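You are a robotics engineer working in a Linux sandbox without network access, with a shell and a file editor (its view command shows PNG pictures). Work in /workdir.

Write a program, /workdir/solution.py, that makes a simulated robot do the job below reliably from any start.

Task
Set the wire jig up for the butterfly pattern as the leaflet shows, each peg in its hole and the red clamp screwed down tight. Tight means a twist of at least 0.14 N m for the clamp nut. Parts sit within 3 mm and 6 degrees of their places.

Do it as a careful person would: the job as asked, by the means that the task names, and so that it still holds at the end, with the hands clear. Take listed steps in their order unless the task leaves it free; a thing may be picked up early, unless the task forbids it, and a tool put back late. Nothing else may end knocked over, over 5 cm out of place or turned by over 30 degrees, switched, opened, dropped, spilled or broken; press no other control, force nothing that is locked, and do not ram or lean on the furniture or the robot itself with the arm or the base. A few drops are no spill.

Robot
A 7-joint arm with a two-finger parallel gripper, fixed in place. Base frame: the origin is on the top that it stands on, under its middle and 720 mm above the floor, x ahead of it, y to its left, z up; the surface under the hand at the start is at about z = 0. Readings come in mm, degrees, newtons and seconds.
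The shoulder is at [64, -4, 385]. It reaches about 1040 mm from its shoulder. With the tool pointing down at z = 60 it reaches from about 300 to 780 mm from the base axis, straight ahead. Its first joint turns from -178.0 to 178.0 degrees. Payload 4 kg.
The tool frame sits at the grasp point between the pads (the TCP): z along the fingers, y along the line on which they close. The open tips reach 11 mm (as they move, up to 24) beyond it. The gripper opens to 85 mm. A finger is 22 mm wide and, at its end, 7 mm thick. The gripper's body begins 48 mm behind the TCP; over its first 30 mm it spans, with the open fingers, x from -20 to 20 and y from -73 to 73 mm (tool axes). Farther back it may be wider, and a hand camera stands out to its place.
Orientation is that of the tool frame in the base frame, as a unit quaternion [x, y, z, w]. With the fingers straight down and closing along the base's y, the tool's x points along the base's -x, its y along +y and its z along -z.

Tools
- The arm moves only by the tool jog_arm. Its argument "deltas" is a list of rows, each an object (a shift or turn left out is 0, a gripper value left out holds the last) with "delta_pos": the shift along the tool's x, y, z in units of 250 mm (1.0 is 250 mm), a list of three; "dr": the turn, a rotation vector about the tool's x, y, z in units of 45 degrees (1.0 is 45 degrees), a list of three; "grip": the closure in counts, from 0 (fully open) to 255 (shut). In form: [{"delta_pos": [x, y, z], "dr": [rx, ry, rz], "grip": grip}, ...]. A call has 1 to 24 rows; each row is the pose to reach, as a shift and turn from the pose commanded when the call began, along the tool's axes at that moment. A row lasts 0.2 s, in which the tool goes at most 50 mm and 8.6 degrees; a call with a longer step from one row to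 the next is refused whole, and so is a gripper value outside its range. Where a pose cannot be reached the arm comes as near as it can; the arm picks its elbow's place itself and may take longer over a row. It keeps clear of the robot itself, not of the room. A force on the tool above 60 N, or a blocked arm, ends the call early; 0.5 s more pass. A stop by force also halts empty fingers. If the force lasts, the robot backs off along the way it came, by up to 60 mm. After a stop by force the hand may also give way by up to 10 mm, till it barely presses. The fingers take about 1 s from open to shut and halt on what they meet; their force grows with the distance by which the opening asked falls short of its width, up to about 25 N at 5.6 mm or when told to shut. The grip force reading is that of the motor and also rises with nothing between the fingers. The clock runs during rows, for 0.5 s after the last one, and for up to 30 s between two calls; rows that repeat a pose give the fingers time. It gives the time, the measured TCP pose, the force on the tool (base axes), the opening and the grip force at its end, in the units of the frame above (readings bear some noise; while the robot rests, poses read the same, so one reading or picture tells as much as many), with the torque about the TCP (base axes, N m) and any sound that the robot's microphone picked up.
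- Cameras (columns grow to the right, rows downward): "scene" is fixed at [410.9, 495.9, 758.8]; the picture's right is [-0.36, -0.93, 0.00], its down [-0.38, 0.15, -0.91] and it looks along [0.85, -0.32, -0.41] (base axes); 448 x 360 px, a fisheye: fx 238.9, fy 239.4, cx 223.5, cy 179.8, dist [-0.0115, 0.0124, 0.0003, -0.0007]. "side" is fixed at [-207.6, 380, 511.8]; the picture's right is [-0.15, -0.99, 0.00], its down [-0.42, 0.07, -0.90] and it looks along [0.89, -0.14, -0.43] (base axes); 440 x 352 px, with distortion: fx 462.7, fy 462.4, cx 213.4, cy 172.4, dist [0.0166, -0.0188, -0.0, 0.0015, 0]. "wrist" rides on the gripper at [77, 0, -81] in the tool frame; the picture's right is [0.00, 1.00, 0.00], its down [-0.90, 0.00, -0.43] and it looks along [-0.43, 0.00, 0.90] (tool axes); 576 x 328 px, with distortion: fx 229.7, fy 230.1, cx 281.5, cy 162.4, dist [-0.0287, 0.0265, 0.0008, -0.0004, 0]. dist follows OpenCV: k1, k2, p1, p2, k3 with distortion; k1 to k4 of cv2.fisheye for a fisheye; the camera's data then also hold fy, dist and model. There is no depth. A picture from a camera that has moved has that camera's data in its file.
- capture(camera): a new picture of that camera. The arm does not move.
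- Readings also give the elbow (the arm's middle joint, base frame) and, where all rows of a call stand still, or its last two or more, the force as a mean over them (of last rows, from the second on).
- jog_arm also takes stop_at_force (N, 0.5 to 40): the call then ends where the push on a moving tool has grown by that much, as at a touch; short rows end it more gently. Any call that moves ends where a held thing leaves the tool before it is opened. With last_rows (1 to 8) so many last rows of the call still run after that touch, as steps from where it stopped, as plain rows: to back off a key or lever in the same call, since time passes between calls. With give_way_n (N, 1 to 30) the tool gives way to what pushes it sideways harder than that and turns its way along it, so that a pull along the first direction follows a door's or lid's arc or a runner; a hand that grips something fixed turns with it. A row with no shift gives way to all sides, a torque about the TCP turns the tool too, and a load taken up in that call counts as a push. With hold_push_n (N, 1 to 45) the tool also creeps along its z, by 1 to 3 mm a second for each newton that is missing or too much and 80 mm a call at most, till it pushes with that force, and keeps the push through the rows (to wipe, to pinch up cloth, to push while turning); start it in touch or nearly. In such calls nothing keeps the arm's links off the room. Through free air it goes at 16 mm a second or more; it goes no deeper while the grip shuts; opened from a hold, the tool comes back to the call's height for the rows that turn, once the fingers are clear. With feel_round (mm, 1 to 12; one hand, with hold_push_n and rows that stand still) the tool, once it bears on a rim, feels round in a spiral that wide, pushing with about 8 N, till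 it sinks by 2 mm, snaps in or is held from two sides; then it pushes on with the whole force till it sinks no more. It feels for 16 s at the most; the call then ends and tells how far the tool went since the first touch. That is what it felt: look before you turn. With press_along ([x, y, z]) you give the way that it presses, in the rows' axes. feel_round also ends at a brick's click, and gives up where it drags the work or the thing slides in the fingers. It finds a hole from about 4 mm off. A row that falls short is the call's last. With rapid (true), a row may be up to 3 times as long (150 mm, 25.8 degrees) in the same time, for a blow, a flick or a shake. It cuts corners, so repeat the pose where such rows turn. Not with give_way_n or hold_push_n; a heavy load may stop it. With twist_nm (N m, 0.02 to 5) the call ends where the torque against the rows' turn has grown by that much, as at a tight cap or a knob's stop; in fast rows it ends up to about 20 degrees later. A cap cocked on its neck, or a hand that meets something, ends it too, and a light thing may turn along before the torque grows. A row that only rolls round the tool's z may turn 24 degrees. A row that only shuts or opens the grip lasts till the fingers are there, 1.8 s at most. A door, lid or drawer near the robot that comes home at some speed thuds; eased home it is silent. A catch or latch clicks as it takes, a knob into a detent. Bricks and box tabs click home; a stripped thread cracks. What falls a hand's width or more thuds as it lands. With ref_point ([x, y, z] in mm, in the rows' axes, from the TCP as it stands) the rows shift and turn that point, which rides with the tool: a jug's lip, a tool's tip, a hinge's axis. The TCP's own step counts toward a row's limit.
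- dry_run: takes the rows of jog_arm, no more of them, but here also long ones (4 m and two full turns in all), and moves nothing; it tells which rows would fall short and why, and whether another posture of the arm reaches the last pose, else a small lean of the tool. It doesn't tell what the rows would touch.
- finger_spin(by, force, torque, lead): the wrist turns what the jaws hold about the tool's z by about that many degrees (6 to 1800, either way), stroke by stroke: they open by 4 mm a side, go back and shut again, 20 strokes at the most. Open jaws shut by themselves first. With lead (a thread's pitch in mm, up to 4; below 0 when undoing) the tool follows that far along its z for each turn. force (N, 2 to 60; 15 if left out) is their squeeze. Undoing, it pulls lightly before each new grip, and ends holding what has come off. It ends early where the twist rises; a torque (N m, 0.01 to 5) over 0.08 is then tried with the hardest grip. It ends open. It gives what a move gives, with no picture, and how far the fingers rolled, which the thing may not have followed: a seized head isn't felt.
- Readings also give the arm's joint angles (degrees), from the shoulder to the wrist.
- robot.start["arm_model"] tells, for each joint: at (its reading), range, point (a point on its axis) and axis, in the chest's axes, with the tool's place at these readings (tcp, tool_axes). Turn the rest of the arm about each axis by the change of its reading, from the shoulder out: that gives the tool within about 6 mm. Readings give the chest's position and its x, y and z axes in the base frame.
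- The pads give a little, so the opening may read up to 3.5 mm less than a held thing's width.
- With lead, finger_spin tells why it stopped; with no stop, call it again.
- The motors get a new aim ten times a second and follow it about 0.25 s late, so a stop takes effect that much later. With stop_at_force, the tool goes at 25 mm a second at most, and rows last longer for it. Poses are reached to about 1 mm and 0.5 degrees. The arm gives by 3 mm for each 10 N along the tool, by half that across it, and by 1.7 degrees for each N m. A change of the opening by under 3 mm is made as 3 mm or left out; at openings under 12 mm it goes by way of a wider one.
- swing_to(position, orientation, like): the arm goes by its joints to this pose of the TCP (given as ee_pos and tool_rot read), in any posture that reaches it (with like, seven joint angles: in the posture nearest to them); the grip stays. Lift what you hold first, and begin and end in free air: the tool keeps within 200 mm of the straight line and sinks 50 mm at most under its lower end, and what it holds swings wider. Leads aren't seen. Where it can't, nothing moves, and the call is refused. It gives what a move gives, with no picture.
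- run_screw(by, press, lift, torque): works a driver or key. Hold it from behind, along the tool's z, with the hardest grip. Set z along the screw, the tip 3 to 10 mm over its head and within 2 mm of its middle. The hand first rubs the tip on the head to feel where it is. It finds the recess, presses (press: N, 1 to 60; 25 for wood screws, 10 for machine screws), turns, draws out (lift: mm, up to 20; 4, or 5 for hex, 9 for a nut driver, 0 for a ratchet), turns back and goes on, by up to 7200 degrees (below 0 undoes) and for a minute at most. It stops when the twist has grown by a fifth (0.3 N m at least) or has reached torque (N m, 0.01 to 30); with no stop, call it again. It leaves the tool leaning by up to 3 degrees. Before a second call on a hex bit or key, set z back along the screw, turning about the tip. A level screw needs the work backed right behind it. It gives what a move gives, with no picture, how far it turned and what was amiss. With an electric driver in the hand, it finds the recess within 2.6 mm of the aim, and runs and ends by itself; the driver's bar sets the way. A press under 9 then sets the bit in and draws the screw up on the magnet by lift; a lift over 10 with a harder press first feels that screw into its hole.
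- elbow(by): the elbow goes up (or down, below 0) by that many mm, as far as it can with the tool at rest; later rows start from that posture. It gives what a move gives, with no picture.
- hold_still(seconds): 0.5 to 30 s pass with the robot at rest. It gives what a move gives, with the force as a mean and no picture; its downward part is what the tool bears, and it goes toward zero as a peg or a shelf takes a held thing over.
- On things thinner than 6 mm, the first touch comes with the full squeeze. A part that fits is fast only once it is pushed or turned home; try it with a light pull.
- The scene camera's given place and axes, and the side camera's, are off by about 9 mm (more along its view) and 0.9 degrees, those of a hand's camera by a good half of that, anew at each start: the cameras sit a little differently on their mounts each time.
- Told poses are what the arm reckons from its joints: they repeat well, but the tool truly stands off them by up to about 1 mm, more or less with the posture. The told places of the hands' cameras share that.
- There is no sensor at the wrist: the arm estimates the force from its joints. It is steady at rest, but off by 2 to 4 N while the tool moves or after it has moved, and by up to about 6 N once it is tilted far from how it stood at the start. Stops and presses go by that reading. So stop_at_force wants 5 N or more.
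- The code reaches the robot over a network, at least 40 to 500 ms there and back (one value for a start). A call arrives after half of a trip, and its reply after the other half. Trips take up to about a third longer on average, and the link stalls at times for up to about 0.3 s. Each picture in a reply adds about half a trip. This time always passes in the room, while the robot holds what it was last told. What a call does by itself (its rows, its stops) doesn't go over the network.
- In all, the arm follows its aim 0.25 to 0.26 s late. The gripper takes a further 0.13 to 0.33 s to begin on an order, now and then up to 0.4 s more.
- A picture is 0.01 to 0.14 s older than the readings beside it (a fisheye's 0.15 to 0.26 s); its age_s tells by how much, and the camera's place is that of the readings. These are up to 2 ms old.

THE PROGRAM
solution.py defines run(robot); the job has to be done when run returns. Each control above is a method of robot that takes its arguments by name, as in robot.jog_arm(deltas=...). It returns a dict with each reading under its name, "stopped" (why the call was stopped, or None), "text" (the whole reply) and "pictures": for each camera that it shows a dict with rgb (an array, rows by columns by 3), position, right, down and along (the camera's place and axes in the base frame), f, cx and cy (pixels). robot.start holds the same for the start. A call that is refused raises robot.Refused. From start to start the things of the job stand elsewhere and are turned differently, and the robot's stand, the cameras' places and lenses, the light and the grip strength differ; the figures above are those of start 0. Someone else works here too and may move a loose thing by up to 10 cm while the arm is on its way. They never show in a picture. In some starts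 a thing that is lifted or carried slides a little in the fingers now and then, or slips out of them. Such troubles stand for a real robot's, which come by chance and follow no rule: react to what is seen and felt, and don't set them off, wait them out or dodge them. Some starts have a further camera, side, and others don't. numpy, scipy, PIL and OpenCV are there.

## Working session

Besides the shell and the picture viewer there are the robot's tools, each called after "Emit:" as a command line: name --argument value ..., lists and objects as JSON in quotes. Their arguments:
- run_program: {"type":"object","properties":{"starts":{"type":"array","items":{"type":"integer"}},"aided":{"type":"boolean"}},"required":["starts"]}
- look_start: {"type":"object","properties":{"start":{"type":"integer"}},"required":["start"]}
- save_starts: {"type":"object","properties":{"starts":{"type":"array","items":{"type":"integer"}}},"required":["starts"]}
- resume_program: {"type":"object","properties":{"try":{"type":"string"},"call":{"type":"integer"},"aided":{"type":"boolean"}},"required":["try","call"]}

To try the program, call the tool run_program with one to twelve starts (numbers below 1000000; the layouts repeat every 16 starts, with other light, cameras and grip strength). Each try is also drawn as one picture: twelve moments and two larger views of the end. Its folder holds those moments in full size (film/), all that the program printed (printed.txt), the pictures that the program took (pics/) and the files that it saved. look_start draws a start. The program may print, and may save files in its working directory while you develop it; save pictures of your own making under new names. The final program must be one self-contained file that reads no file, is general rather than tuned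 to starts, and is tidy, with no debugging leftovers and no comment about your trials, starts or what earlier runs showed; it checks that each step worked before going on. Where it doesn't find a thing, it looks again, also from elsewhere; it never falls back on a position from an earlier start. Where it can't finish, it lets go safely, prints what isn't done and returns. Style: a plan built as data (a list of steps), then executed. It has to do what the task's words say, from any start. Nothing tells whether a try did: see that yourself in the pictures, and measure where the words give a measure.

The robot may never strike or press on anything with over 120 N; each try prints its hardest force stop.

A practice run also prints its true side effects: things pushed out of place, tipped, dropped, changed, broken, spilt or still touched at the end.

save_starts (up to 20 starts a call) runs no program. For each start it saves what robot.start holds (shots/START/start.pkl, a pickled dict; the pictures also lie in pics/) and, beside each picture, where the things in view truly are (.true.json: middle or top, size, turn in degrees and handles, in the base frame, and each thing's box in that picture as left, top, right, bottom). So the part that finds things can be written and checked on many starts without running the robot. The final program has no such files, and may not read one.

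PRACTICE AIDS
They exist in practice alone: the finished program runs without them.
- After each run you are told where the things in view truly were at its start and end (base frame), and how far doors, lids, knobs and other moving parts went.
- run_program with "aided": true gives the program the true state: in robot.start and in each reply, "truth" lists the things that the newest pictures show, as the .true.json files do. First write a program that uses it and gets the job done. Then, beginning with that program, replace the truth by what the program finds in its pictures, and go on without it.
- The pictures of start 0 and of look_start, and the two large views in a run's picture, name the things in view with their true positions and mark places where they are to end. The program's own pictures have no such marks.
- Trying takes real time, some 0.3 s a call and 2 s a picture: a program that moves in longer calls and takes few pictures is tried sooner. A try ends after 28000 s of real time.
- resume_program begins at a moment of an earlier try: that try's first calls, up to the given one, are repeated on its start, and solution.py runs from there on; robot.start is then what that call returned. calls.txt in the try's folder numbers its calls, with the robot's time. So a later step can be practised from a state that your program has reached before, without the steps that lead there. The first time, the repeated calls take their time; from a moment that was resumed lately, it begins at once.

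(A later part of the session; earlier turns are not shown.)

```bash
        for twist, distance in ((0, 260), (60, 300)):
            if self.track_plate(self.look(self.plate.p, twist, 10, distance)):
                return
        self.search_plate()
        self.track_plate(self.look(self.plate.p, 0, 10, 260))

    def seat(self, step):
        return Pose(self.plate.place(step.seat), self.plate.R)

    def fitted(self):
        return [Find(step.kind, self.seat(step)) for step in self.done]

    def planner(self, find, views=()):
        others = [part for part in self.loose if part.credible and apart(part.pose.p, find.pose.p) > 15]
        self.relief = Relief(*self.board, self.plate, [*self.overview, *views], others + self.fitted())
        return Planner(self.arm, self.relief, self.failed)

    # finding parts

    def racked(self, find):
        """Whether a find is a peg that stands in a rack."""
        local = self.plate.local(find.pose.p)
        return bool(find.kind.shank and find.pose.R[2, 2] > 0.9 and abs(local[2] - find.drop - RACK) < 3.5
                    and np.any(np.abs(local[:2] - PLATE_MIDDLE) > PLATE_HALF))

    def search(self, views, kinds, around, radius):
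        """The parts of these kinds that the views show near a point, but for those that are fitted."""
        board, half = self.board
        cells = Pose([*around[:2], self.plate.p[2]], board.R).place(flat_grid(radius, min(radius, 280), 2).reshape(-1, 3))
        cells = cells[board.local(cells)[:, 1] > -half[1] - 25]
        off_plate = np.max(np.abs(self.plate.local(cells)[:, :2] - PLATE_MIDDLE) - PLATE_HALF, axis=1)
        off_board = np.max(np.abs(board.local(cells)[:, :2]) - half, axis=1)
        beside_plate = (off_plate > 0) & (off_board < 8)
        finds = []
        for kind in kinds:
            floors = {0: off_plate < 4, RACK: beside_plate, FELT: beside_plate, TABLE: off_board > 0,
                      REST: beside_plate & (not kind.shank)}
            for (floor, where), (rise, orientations) in product(floors.items(), resting_ways(kind)):
                places = cells[where] + (floor + rise) * UP
                for part in self.fitted():
                    if part.kind.paint == kind.paint:
                        places = places[apart(places, part.pose.p) > 0.45 * (part.kind.width + kind.width)]
                places = places[paint_seen(views, kind.paint, places, 7) > 0.3]
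                finds += [refined(views, find) for find in spot(views, kind, places, orientations, 7) if find.score > 0.2]
        for find in finds:
            find.score += 0.06 * self.racked(find)
        return [find for find in distinct(finds) if find.credible]

    def wanted(self, kind):
        return sum(step.action == 'fit' and step.kind == kind and step not in self.done for step in PLAN)

    def survey(self, twist=0):
        """Looks over the whole board and lists the parts that are still to be fitted, strays first."""
        self.find_plate_again()
        middle = self.board[0].levelled(self.plate.p[2]) if self.board else self.plate
        self.overview = [self.look(middle.place([x, 0, 0]), twist, 10, 280) for x in (-200, 0, 200)]
        self.board = self.board or find_board(self.overview, self.plate)
        kinds = [kind for kind in KINDS if self.wanted(kind)]
        finds = self.search(self.overview, kinds, self.board[0].p, self.board[1][0] + 100)
        self.loose = []
        for kind in kinds:
            same = [find for find in finds if find.kind == kind]
            likely, spare = same[:self.wanted(kind)], same[self.wanted(kind):][:2]
            self.loose += sorted(likely, key=lambda f: (self.racked(f), -self.plate.local(f.pose.p)[0]))
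            self.loose += [Find(kind, find.pose) for find in spare]
        self.relief = Relief(*self.board, self.plate, self.overview, [])

    def settled(self, views, find):
        """Works out a find's height, its tilt and the end that its shank is at, from close views."""
        kind = find.kind
        find = refined(views, find, free_height=True)
        if not find.flat:
            tilted = refined(views, find, free_height=True, free_tilt=True)
            if abs(tilted.pose.R[2, 2]) > 0.17 and tilted.score > find.score + 0.03:
                find = tilted
            else:
                floor = self.plate.local(find.pose.p)[2] - find.drop
                on_plate = np.all(np.abs(self.plate.local(find.pose.p)[:2] - PLATE_MIDDLE) < PLATE_HALF)
                slip = min(np.subtract([0] if on_plate else [RACK, FELT, TABLE], floor), key=abs)
                if abs(slip) < 2.5:
                    find = refined(views, Find(kind, find.pose.raised(slip)))
        if kind.shank:
            as_is, reverse = (shank_likeness(views, kind, pose) for pose in (find.pose, find.pose.flipped()))
            if reverse > (0.17 if find.flat else as_is):
                find.pose = find.pose.flipped()
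        return find

    def examine(self, kind, point):
        """Looks closely round a point. Gives the likeliest part of a kind there (or None), and the views."""
        for _ in range(2):
            views = self.look_round(point)
            self.track_plate(views[-1])
            rivals = [other for other in KINDS if other.paint == kind.paint and self.wanted(other)]
            finds = [find for find in self.search(views, rivals, point, 130) if find.kind == kind]
            if not finds:
                return None, views
            find = max(finds, key=lambda f: f.score - apart(f.pose.p, point) / 1000 - 0.4 * self.racked(f))
            if apart(find.pose.p, point) < 60 or self.racked(find):
                break
            point = find.pose.p
        if not self.racked(find):
            find = self.settled(views, find)
        return find, views

    def next_part(self, kind, attempt):
        """The next part of a kind to take (or None), and close views of it if it is not in a rack."""
        if not any(find.kind == kind for find in self.loose):
            self.survey(twist=(0, 45, -45)[attempt % 3])
        hint = next((find for find in self.loose if find.kind == kind), None)
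        if not hint:
            return None, []
        find, views = (hint, []) if self.racked(hint) else self.examine(kind, hint.pose.p)
        taken = [hint] + [other for other in self.loose if find and apart(other.pose.p, find.pose.p) < 12]
        self.loose = [other for other in self.loose if not any(other is part for part in taken)]
        if not find or self.racked(find) and not hint.credible:
            self.loose = [other for other in self.loose if other.kind != kind and not find or find and other]
        return find, views

    def note_missing(self, kind, point):
        """Makes the next search for a part of this kind begin at a point."""
        self.loose.insert(0, Find(kind, Pose([*point[:2], self.plate.p[2]], turn(90 * AHEAD))))

    # handling parts

    def holding(self):
        return -3.8 < self.arm.opening - self.load[1].span < 2

    def let_go(self, gap=10):
        """Opens the fingers and rises from what they held."""
        arm, span = self.arm, self.load[1].span if self.load else self.arm.opening
        self.load = None
        arm.grip(min(span + gap, 85))
        arm.move(self.over(arm.pose.raised(25), arm.opening))

    def lower(self, goal, beyond=0.0):
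        """Comes down on a pose from above till it touches something. Gives how far above the pose it stopped."""
        arm = self.arm
        arm.move(Pose([*goal.p[:2], arm.pose.p[2]], goal.R), goal.raised(-beyond),
                 stride=4, settle=1, stop_at_force=TOUCH)
        return arm.measured.p[2] - goal.p[2]

    def take(self, find, grasp):
        """Takes a part and lifts it clear. Tells whether it is in the hand."""
        arm, kind = self.arm, find.kind
        hover = self.over(grasp.hand.raised(45), grasp.opening)
        if self.travel(hover, grasp.opening):
            return False
        if abs(grasp.lean) < 30:
            find = spot_near([self.view()], kind, find.pose, 10 if self.racked(find) else 3)
            if not find.credible or self.racked(find) and find.score < 0.5:
                return False
        hand = find.pose.times(grasp.held.inverse())
        if self.lower(hand) > 3 or apart(arm.measured.p, hand.p) > 2.5:
            return False
        if arm.reading['stopped']:
            arm.move(arm.pose.raised(0.8), settle=1)
        arm.grip(0)
        self.load = kind, grasp
        grasp.held = Pose([*hand.p[:2], arm.pose.p[2]], hand.R).inverse().times(find.pose)
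        if not self.holding():
            return False
        stopped = arm.move(arm.pose.raised(16), stride=8) or arm.move(self.over(arm.pose, grasp.span))
        return not stopped and self.holding()

    def aim(self, step, held, axes):
        """Brings the hand over a seat. Gives the hand's pose with the part seated, from a fresh view, or None."""
        turned = self.plate.R.T @ axes
        for attempt in range(3):
            R = self.plate.R @ turned
            goal = Pose(self.seat(step).p - R @ held, R)
            if self.travel(self.over(goal.raised(40), self.arm.opening)) or self.load and not self.holding():
                return None
            seen = self.track_plate(self.view())
            if seen or attempt:
                R = self.plate.R @ turned
                fresh = Pose((seen or self.plate).place(step.seat) - R @ held, R)
                if apart(fresh.p, goal.p) < 8:
                    return fresh
            else:
                self.find_plate_again()
        return None

    def insert(self, step, put):
        """Sets the held part into its seat, feeling for it if it does not go in at once."""
        arm, (kind, grasp) = self.arm, self.load
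        for radius in (4, 5, 7):
            goal = self.aim(step, grasp.held.p, put.R)
            if not goal:
                return
            short = first = self.lower(goal, beyond=4)
            caught = False
            for _ in range(2):
                if short < kind.engaged or not self.holding():
                    return
                before, caught = short, arm.feel_for_hole(radius) or caught
                short = arm.pose.p[2] - goal.p[2]
                if short > before - 2:
                    break
            if caught or short < max(kind.engaged, first - 3.5) or not self.holding():
                return

    def set_down(self):
        """Lowers whatever is still in the hand until it rests, and lets go."""
        if self.load and self.holding():
            self.lower(self.arm.pose.raised(self.plate.p[2] + TABLE - self.arm.pose.p[2]))
        self.let_go()

    def sits(self, step, views, free_height):
        """Whether the views show a step's part in its seat."""
        seat = self.seat(step)
        find = spot_near(views, step.kind, seat, 4.5, free_height)
        askew = 0 if step.kind.round else wrapped(heading(find.pose.R[:, 0]) - heading(seat.R[:, 0]), 180)
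        high = find.pose.p[2] - seat.p[2]
        upside_down = free_height and step.kind.shank and shank_likeness(views, step.kind, find.pose.flipped()) > 0.17
        return find.credible and apart(find.pose.p, seat.p) < 2 and abs(high) < 2.3 and abs(askew) < 4 and not upside_down

    def check(self, step, closely=False):
        """Looks whether a step's part is in its seat: with one view if that settles it, else from three sides."""
        if not closely:
            view = self.look(self.seat(step).p, 0, -15, 175)
            if self.track_plate(view) and self.sits(step, [view], False):
                return True
        for _ in range(2):
            views = self.look_round(self.seat(step).p)
            if [view for view in views if self.track_plate(view)]:
                return self.sits(step, views, True)
            self.find_plate_again()
        return False

    # the actions of the plan

    def fit(self, step):
        arm, kind = self.arm, step.kind
        for attempt in range(10):
            arm.raise_elbow()
            find, views = self.next_part(kind, attempt)
            if not find:
                continue
            planner, seat = self.planner(find, views), self.seat(step)
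            direct = planner.to_seat(find, seat)
            way = direct if direct and direct[0] < 130 else planner.to_felt(find, seat) or direct
            if direct and direct[0] <= way[0]:
                way = direct
            if not way:
                print(f'No way to grip the {kind.name} where it lies.')
                continue
            _, grasp, put = way
            if not self.take(find, grasp):
                print(f'The {kind.name} did not come up in the hand.')
                self.failed.append(grasp.hand)
                self.set_down()
            elif way is direct:
                self.insert(step, put)
                if apart(arm.pose.p, self.seat(step).p) > 35 or arm.pose.p[2] > put.p[2] + 25:
                    print(f'The {kind.name} did not reach its place.')
                    self.set_down()
                else:
                    self.let_go()
                    if self.check(step, closely=not find.flat):
                        return
                    print(f'The {kind.name} does not sit in its place.')
            else:
                print(f'Laying the {kind.name} on the felt for a better grip.')
                self.travel(self.over(put, grasp.span))
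                self.set_down()
            self.note_missing(kind, arm.pose.place(grasp.held.p))
        raise Stuck(f'the {kind.name} could not be fitted')

    def spin(self, by, torque):
        """Screws the nut on. Gives how far the fingers rolled, and whether the twist rose to the torque."""
        reading = self.robot.finger_spin(by=by, force=15, torque=torque, lead=THREAD)
        self.arm.adopt(reading)
        return reading.get('fingers rolled', by), 'rose to the torque' in (reading['stopped'] or '')

    def tighten(self, step):
        arm, kind = self.arm, step.kind
        started = PLAN[PLAN.index(step) - 1]
        gap = started.seat[2] - step.seat[2]
        for _ in range(4):
            arm.grip(kind.width + 12)
            depth = finger_reach(kind.width) - kind.height / 2 + 3
            stances = (hand_axes(arm.bearing(self.seat(step).p) + by) for by in (0, 30, -30))
            goal = self.aim(step, depth * UP, next(stances))
            if goal and abs(self.lower(goal.raised(gap))) < 3:
                left, tight = 360 * (gap + 2) / THREAD, False
                while left > 20 and not tight:
                    rolled, rose = self.spin(min(left, 1080), TIGHT)
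                    left -= max(abs(rolled), 20)
                    if rose:
                        self.spin(30, SNUG)
                        tight = self.spin(30, TIGHT)[1]
                arm.regain_aim()
                self.let_go(gap=3)
                if tight and self.check(step, closely=True):
                    return
            print('The nut is not down tight yet.')
            nut = spot_near(self.look_round(self.seat(step).p), kind, self.seat(step).raised(gap / 2), 6, True)
            gap = float(np.clip(nut.pose.p[2] - self.seat(step).p[2], 0, started.seat[2] - step.seat[2]))
            if not nut.credible or apart(nut.pose.p, self.seat(step).p) > 3:
                self.done.remove(started)
                self.note_missing(kind, self.seat(step).p)
                self.carry_out(started)
                gap = started.seat[2] - step.seat[2]
        raise Stuck('the nut could not be screwed down tight')

    def carry_out(self, step):
        getattr(self, step.action)(step)
        self.done.append(step)
        print(f'Done: {step}.')

    def inspect(self):
        """Looks over the finished jig, and fits again any peg that has left its hole."""
        views = self.look_round(self.plate.p, 230)
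        self.track_plate(views[-1])
        for step in PLAN:
            if step.kind.shank and not self.sits(step, views, True) and not self.check(step):
                self.done.remove(step)
                self.note_missing(step.kind, self.seat(step).p)
                self.carry_out(step)

    def withdraw(self):
        if self.load:
            self.set_down()
        if self.plate:
            self.arm.move(self.over(self.arm.pose.raised(40), self.arm.opening))


def run(robot):
    job = Job(robot)
    try:
        job.calibrate()
        job.survey()
        for step in PLAN:
            job.carry_out(step)
        job.inspect()
    except (Stuck, robot.Refused) as trouble:
        print(f'Stopping: {trouble}')
    job.withdraw()
    left = [str(step) for step in PLAN if step not in job.done]
    print('Not done: ' + '; '.join(left) if left else 'The butterfly pattern is set up and the clamp is tight.')
E
cat > src/z_dev.py <<'E'


# ---- development wrapper (not part of the final program)
import pickle as _pk, time as _tm, traceback as _tb, builtins as _bi
_log = open('log.txt', 'w'); _state = {'n': 0, 'clock': 0, 'depth': 0, 'truth': []}
def _w(*a): _log.write('  ' * _state['depth'] + ' '.join(str(x) for x in a) + '\n'); _log.flush()
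def print(*a):
    _w('##', *a)
    if not str(a[0]).startswith('Done'): _bi.print(f"[{_state['clock']:.0f}s c{_state['n']}]", *a)
def _f(x):
    if isinstance(x, Find): return f"<{x.kind.name} {np.round(x.pose.p,1).tolist()} ax{np.round(x.pose.R[:,2],2).tolist()} s{x.score:.2f}>"
    if isinstance(x, Pose): return f"P{np.round(x.p,1).tolist()}h{heading(x.R[:,0]):.1f}"
    if isinstance(x, Grasp): return f"G({_f(x.hand)} lean{x.lean} span{x.span} open{x.opening} held{np.round(x.held.p,1).tolist()} c{x.cost:.0f})"
    if isinstance(x, View): return f"V{getattr(x,'n','')}"
    if isinstance(x, Kind): return x.name
    if isinstance(x, Step): return str(x)
    if isinstance(x, (list, tuple)): return '[' + ', '.join(_f(y) for y in x) + ']'
    if isinstance(x, np.ndarray): return str(np.round(x, 2).tolist()) if x.size < 8 else 'arr'
    if isinstance(x, (float, np.floating)): return f'{x:.2f}'
    return str(x) if isinstance(x, (int, str, bool, np.bool_, type(None))) else ''
def _trace(owner, name):
    fn = owner[name] if isinstance(owner, dict) else getattr(owner, name)
    def g(*a, **k):
        _w(f"> {name} t{_state['clock']:.0f} c{_state['n']}", *[_f(x) for x in a]); _state['depth'] += 1; t = _tm.process_time()
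        try: r = fn(*a, **k)
        finally: _state['depth'] -= 1
        _w(f'< {name} ({_tm.process_time()-t:.1f})', _f(r)); return r
    owner.__setitem__(name, g) if isinstance(owner, dict) else setattr(owner, name, g)
for _n in 'fit tighten search examine next_part take aim insert lower check sits spin survey find_plate_again set_down track_plate settled'.split(): _trace(Job, _n)
for _n in 'to_seat to_felt'.split(): _trace(Planner, _n)
for _n in 'spot_near calibrate find_board shank_likeness'.split(): _trace(globals(), _n)
_trace(Arm, 'feel_for_hole')
_view = Job.view
def _view2(self):
    v = _view(self); v.n = _state['n']
    _pk.dump({'pictures': _state['shot']['pictures'], 'truth': _state['shot'].get('truth', []), 'state': {k: x for k, x in self.arm.reading.items() if k != 'pictures'}, 'cal': (self.mount_error, self.cast),
              'plate': self.plate and (self.plate.p, self.plate.R), 'board': self.board and (self.board[0].p, self.board[0].R, self.board[1]), 'done': [PLAN.index(s) for s in self.done]}, open(f'v{v.n:03d}.pkl', 'wb'))
    return v
Job.view = _view2
class _Proxy:
    def __init__(s, r): s._r = r; s.start = r.start; s.Refused = r.Refused
    def __getattr__(s, name):
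        def g(**k):
            r = getattr(s._r, name)(**k); _state['n'] += 1
            if name == 'capture': _state['shot'] = r; _w(f". c{_state['n']} capture"); return r
            _state['clock'] = r.get('clock', 0)
            extra = {x: r[x] for x in r if 'sound' in x or 'heard' in x or 'rolled' in x or 'touch' in x}
            _w(f". c{_state['n']} t{_state['clock']} {name} {len(k.get('deltas', []))} {[x for x in k if x != 'deltas']} {r['ee_pos']} F{r['ft_force']} w{r['grip_width']} g{r['gripper_force']} j{np.round(r['joint angles']).astype(int).tolist()}", (r['stopped'] or '')[:70], extra or '')
            st = r['stopped'] or ''
            if st and not any(x in st for x in ('as was asked', 'it sank', 'rose to')): _bi.print(f"[{_state['clock']:.0f}s c{_state['n']}] STOP {st[:80]}")
            if 'feel_round' in k: _state['felt'] = _state.get('felt', 0) + 1
            return r
        return g
_run = run
def run(robot):
    try: _run(_Proxy(robot))
    finally: _bi.print('felt', _state.get('felt', 0))
E
cat > build.sh <<'E'
#!/bin/bash
cd /workdir
cat src/a_head.py src/b_arm.py src/c_view.py src/d_parts.py src/e_plan.py src/f_job.py > main.py
if [ "$1" = final ]; then cp main.py solution.py; else cat main.py $1 src/z_dev.py > solution.py; fi
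python3 -c "import ast;ast.parse(open('solution.py').read())"
E
chmod +x build.sh; ./build.sh; mkdir -p old; mv src/m0.py src/v1.py src/v2.py old/; wc main.py
sed -i "s|exec(compile('\\\\n'.join(open(f'/workdir/src/{n}.py').read() for n in names),'src','exec'),g)|exec(compile(open('/workdir/main.py').read(),'main.py','exec'),g)|" ds.py; grep -n "exec" ds.py
```

```text
 1346  7567 64254 main.py
6:    exec(compile(open('/workdir/main.py').read(),'main.py','exec'),g); return g
```

```bash
cd /workdir && ls && cat build.sh && wc -l src/* && cat src/a_head.py src/b_arm.py
```

```text
base.py
build.sh
cal.pkl
ds.py
exp1.py
exp2.py
exp3.py
exp4.py
exp5.py
exp6.py
exp7.py
exp8.py
main.py
old
pics
runs
shots
solution.py
src
start0
t1.py
t10.py
t11.py
t2.py
t3.py
t4.py
t5.py
t6.py
t7.py
t8.py
t9.py
view
vis.py
#!/bin/bash
cd /workdir
cat src/a_head.py src/b_arm.py src/c_view.py src/d_parts.py src/e_plan.py src/f_job.py > main.py
if [ "$1" = final ]; then cp main.py solution.py; else cat main.py $1 src/z_dev.py > solution.py; fi
python3 -c "import ast;ast.parse(open('solution.py').read())"
  144 src/a_head.py
  148 src/b_arm.py
  240 src/c_view.py
  178 src/d_parts.py
  170 src/e_plan.py
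  466 src/f_job.py
   57 src/z_dev.py
 1403 total
"""Sets the wire jig up for the butterfly pattern: twelve pegs, the red clamp, and its nut screwed down tight.

The hand camera is calibrated on the plate's grid of holes. Each part is found by fitting its outline to pictures, taken
under a force guard, aimed at its place from a fresh picture of the plate, and checked in place before the next one.
A part that slips away is searched for, and turned upright if it lies on its side.

Lengths are in mm, angles in degrees. The plate's frame lies in the middle of the grid, on the plate's top, with y
toward the stud.
"""
from dataclasses import dataclass
from functools import cached_property
from itertools import product

import cv2
import numpy as np
from scipy.optimize import least_squares
from scipy.spatial import cKDTree
from scipy.spatial.transform import Rotation


# ---------------------------------------------------------------------------------------------- the kit and the plan

@dataclass(frozen=True)
class Kind:
    """A kind of part. Its frame lies in the middle of its body, with z up as it is fitted."""
    name: str
    paint: str
    length: float
    width: float
    height: float
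    engaged: float          # a part that stops less than this above its seat has entered
    shank: float = 0.0
    bores: tuple = ()       # (place along x, radius)

    @property
    def round(self):
        return self.length == self.width


@dataclass(frozen=True)
class Step:
    action: str
    kind: Kind
    seat: tuple             # where the part's middle is to be, in the plate's frame

    def __str__(self):
        return f'{self.action} the {self.kind.name} at {self.seat[:2]}'


LARGE = Kind('large peg', 'white', 28, 28, 20, engaged=8, shank=12)
MEDIUM = Kind('medium peg', 'blue', 18, 18, 20, engaged=8, shank=12)
SMALL = Kind('small peg', 'brass', 12, 12, 20, engaged=8, shank=12)
CLAMP = Kind('clamp', 'red', 48, 18, 10, engaged=3.5, bores=((-16, 2.65), (0, 3.75), (16, 2.65)))
NUT = Kind('clamp nut', 'brass', 22, 22, 12, engaged=2.5, bores=((0, 3.3),))
KINDS = (LARGE, MEDIUM, SMALL, CLAMP, NUT)
SHANK_RADIUS = 2.75

GRID, PITCH = (9, 6), 20.0
PLATE_MIDDLE, PLATE_HALF = (0, 14), (100, 84)
STUD, STUD_TOP, THREAD = (0, 81), 21.0, 1.0
RACK, REST, FELT, TABLE = -2.0, -12.0, -16.0, -40.0     # heights of what a part may lie on, from the plate's top
TIGHT, SNUG = 0.165, 0.22                               # N m: the twist that must be felt, and that of the last pull

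PLAN = [
    *(Step('fit', LARGE, (x, y, 10)) for x, y in [(60, -30), (-60, -30)]),
    *(Step('fit', MEDIUM, (x, y, 10)) for x, y in [(40, 50), (0, 30), (0, -10), (-40, 50)]),
    *(Step('fit', SMALL, (x, y, 10)) for x, y in [(80, 10), (40, 10), (20, -50), (-20, -50), (-40, 10), (-80, 10)]),
    Step('fit', CLAMP, (*STUD, 5)),
    Step('fit', NUT, (*STUD, 22)),
    Step('tighten', NUT, (*STUD, 16)),
]


class Stuck(Exception):
    """The job cannot go on."""


# ---------------------------------------------------------------------------------------------------------- geometry

AHEAD, LEFT, UP = np.eye(3)


def unit(v):
    return v / max(np.linalg.norm(v), 1e-9)


def turn(vector):
    return Rotation.from_rotvec(vector, degrees=True).as_matrix()


def turn_of(matrix):
    return Rotation.from_matrix(matrix).as_rotvec(degrees=True)


def heading(v):
    return np.degrees(np.arctan2(v[1], v[0]))


def wrapped(angle, period=360):
    return (angle + period / 2) % period - period / 2


def apart(a, b):
    """The level distance between points."""
    return np.linalg.norm(np.subtract(a, b)[..., :2], axis=-1)


def flat_grid(half_x, half_y, spacing):
    """Points on a level grid about the origin, as an array (columns, rows, 3)."""
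    x, y = (spacing * np.arange(-int(half / spacing), int(half / spacing) + 1) for half in (half_x, half_y))
    return np.stack(np.broadcast_arrays(x[:, None], y, 0.0), axis=-1)


class Pose:
    """A frame: its origin p and its axes R (columns)."""

    def __init__(self, p, R):
        self.p, self.R = np.asarray(p, float), R

    def place(self, local):
        return np.asarray(local, float) @ self.R.T + self.p

    def local(self, points):
        return (np.asarray(points, float) - self.p) @ self.R

    def times(self, other):
        return Pose(self.place(other.p), self.R @ other.R)

    def inverse(self):
        return Pose(-self.p @ self.R, self.R.T)

    def changed(self, change):
        return Pose(self.place(change[:3]), self.R @ turn(change[3:]))

    def raised(self, by):
        return Pose(self.p + by * UP, self.R)

    def levelled(self, height):
        return Pose([*self.p[:2], height], turn(heading(self.R[:, 0]) * UP))

    def flipped(self):
        return Pose(self.p, self.R @ turn(180 * AHEAD))


# ----------------------------------------------------------------------------------------------------------- the arm

FINGER_HALF = 11.0


def hand_axes(facing, lean=0.0):
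    """The hand pointing down with its camera toward `facing`; a positive lean swings the fingers that way, too."""
    (sf, sl), (cf, cl) = np.sin(np.radians([facing, lean])), np.cos(np.radians([facing, lean]))
    return np.array([[cf * cl, sf, cf * sl], [sf * cl, -cf, sf * sl], [sl, 0, -cl]])


def finger_reach(opening):
    """How far the fingertips stand beyond the TCP; they swing on links."""
    return 24 - 57 + np.sqrt(57 ** 2 - (opening / 2 - 5) ** 2)


def grip_counts(opening):
    return int(np.interp(opening, [0, 8, 17.8, 28, 38.1, 52.1, 85], [255, 230, 200, 170, 140, 100, 0]))


def hand_points(opening):
    """Points on the fingers, the gripper's body, the camera and the wrist, in the tool frame."""
    tip, gap = finger_reach(opening), opening / 2
    slices = [(tip - back, (-half, half), (gap, gap + thick))
              for back, half, thick in ((0, 11, 7), (7, 11, 8), (14, 11, 11), (22, 11, 14), (32, 14, 22), (45, 20, 30))]
    slices += [(z, (-20, 20), (0, min(gap + 45, 73))) for z in (-36, -48, -63, -78)]
    slices += [(z, (-45, 45), (0, 40)) for z in (-95, -130, -200)]
    slices += [(z, (45, 95), (0, 40)) for z in (-70, -100)]
    return np.array([[x, side * y, z] for z, xs, ys in slices for side in (1, -1)
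                     for x in np.linspace(*xs, 5) for y in np.linspace(*ys, 3 if ys[0] else 6)])


class Arm:
    """Moves the hand between poses in the base frame, and knows in which of them the arm is at ease."""

    def __init__(self, robot):
        self.robot = robot
        model = robot.start['arm_model']
        joints = np.array(model['point']) + robot.start['chest position']
        self.shoulder = np.array([*joints[0, :2], joints[1, 2]])
        self.upper_arm = np.linalg.norm(joints[3] - joints[1])
        self.forearm = np.linalg.norm(joints[5] - joints[3])
        self.wrist = np.linalg.norm(np.subtract(model['tcp'], model['point'][5]))
        self.mounts = []
        self.adopt(robot.start)

    def adopt(self, reading):
        self.reading = reading
        self.pose = self.measured

    @property
    def measured(self):
        return Pose(self.reading['ee_pos'], Rotation.from_quat(self.reading['tool_rot']).as_matrix())

    @property
    def opening(self):
        return self.reading['grip_width']

    def bearing(self, point):
        return heading(point - self.shoulder)

    def at_ease(self, pose):
        """Whether the arm, elbow up, reaches the pose well inside its joints' ranges and with its wrist bent."""
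        reach = pose.p - self.wrist * pose.R[:, 2] - self.shoulder
        span = np.linalg.norm(reach)
        if not 290 < span < self.upper_arm + self.forearm - 18:
            return False
        side = unit(np.array([reach[1], -reach[0], 0]))
        corner = np.arccos((self.forearm ** 2 + span ** 2 - self.upper_arm ** 2) / (2 * self.forearm * span))
        forearm = (np.cos(corner) * reach - np.sin(corner) * np.cross(side, reach)) / span
        wrist = np.array([np.cross(forearm, side), -side, forearm]) @ pose.R
        swing, roll = heading(wrist[:, 2]), heading([wrist[2, 0], -wrist[2, 1]])
        return abs(swing) < 115 and abs(roll) < 135 and 20 < np.degrees(np.arccos(np.clip(wrist[2, 2], -1, 1))) < 100

    def stance(self, pose):
        """A pose as place, lean (a rotation vector) and twist of the camera away from straight outward."""
        fingers = pose.R[:, 2]
        lean = unit(np.cross(-UP, fingers)) * np.degrees(np.arccos(np.clip(-fingers[2], -1, 1)))
        return np.r_[pose.p, lean, wrapped(heading(turn(-lean) @ pose.R[:, 0]) - self.bearing(pose.p))]

    def path(self, start, end, stride=40):
        """Poses from start to end, one to a row, turning the way that keeps the last joint off its limits."""
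        a, b = self.stance(start), self.stance(end)
        roll = self.reading['joint angles'][6]
        if abs(roll) > 120 and abs(a[6] - roll) > 180:
            a[6] += np.copysign(360, roll)
        if np.allclose(start.R, end.R):
            b[6] = a[6] + wrapped(b[6] - a[6])
        count = max(1, int(np.ceil(np.linalg.norm(end.p - start.p) / stride)))
        while True:
            poses = [Pose(s[:3], turn(s[3:6]) @ hand_axes(s[6] + self.bearing(s[:3])))
                     for s in np.linspace(a, b, count + 1)]
            widest = max(np.linalg.norm(turn_of(u.R.T @ v.R)) for u, v in zip(poses, poses[1:]))
            if widest < 8:
                return poses[1:]
            count = int(count * widest / 8) + 1

    def move(self, *stops, opening=None, stride=40, settle=0, **options):
        """Goes through the poses. Gives the reason if the robot stopped short."""
        ends = [self.pose, *stops]
        poses = [pose for start, end in zip(ends, stops) for pose in self.path(start, end, stride)]
        poses += [ends[-1]] * settle
        grip = {} if opening is None else {'grip': grip_counts(opening)}
        for first in range(0, len(poses), 24):
            shifts = [self.pose.inverse().times(pose) for pose in poses[first:first + 24]]
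            rows = [{'delta_pos': (s.p / 250).tolist(), 'dr': (turn_of(s.R) / 45).tolist(), **grip} for s in shifts]
            self.reading = self.robot.jog_arm(deltas=rows, **options)
            self.pose = poses[first + len(rows) - 1]
            if self.reading['stopped'] or np.linalg.norm(self.measured.p - self.pose.p) > 4:
                self.adopt(self.reading)
                return self.reading['stopped'] or 'it fell short'
        return None

    def grip(self, opening):
        self.move(opening=opening, settle=1)

    def feel_for_hole(self, radius):
        """Presses down and feels round. Tells whether the held part ended up caught."""
        self.move(settle=3, hold_push_n=10, feel_round=radius, press_along=(-self.pose.R[2]).tolist())
        self.adopt(self.reading)
        caught = 'held from two sides' in (self.reading['stopped'] or '')
        if not self.reading['stopped']:
            self.regain_aim()
        return caught

    def regain_aim(self):
        """Makes the commanded pose the measured one again after the robot has steered by itself."""
        self.adopt(self.robot.swing_to(position=(self.measured.p + 0.5 * UP).tolist(),
                                       orientation=self.reading['tool_rot'], like=self.reading['joint angles']))

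    def raise_elbow(self):
        if abs(self.reading['joint angles'][2]) > 28:
            self.adopt(self.robot.elbow(by=300))

    def picture(self):
        """A picture at rest. Its camera's place is steadier than the readings, so the hand's pose is taken from it."""
        picture = self.robot.capture(camera='wrist')['pictures']['wrist']
        camera = told_camera(picture)
        self.mounts.append(self.measured.inverse().times(camera))
        self.pose = camera.times(self.mount.inverse())
        return picture

    @property
    def mount(self):
        return Pose(np.mean([mount.p for mount in self.mounts], axis=0),
                    Rotation.from_matrix([mount.R for mount in self.mounts]).mean().as_matrix())
```

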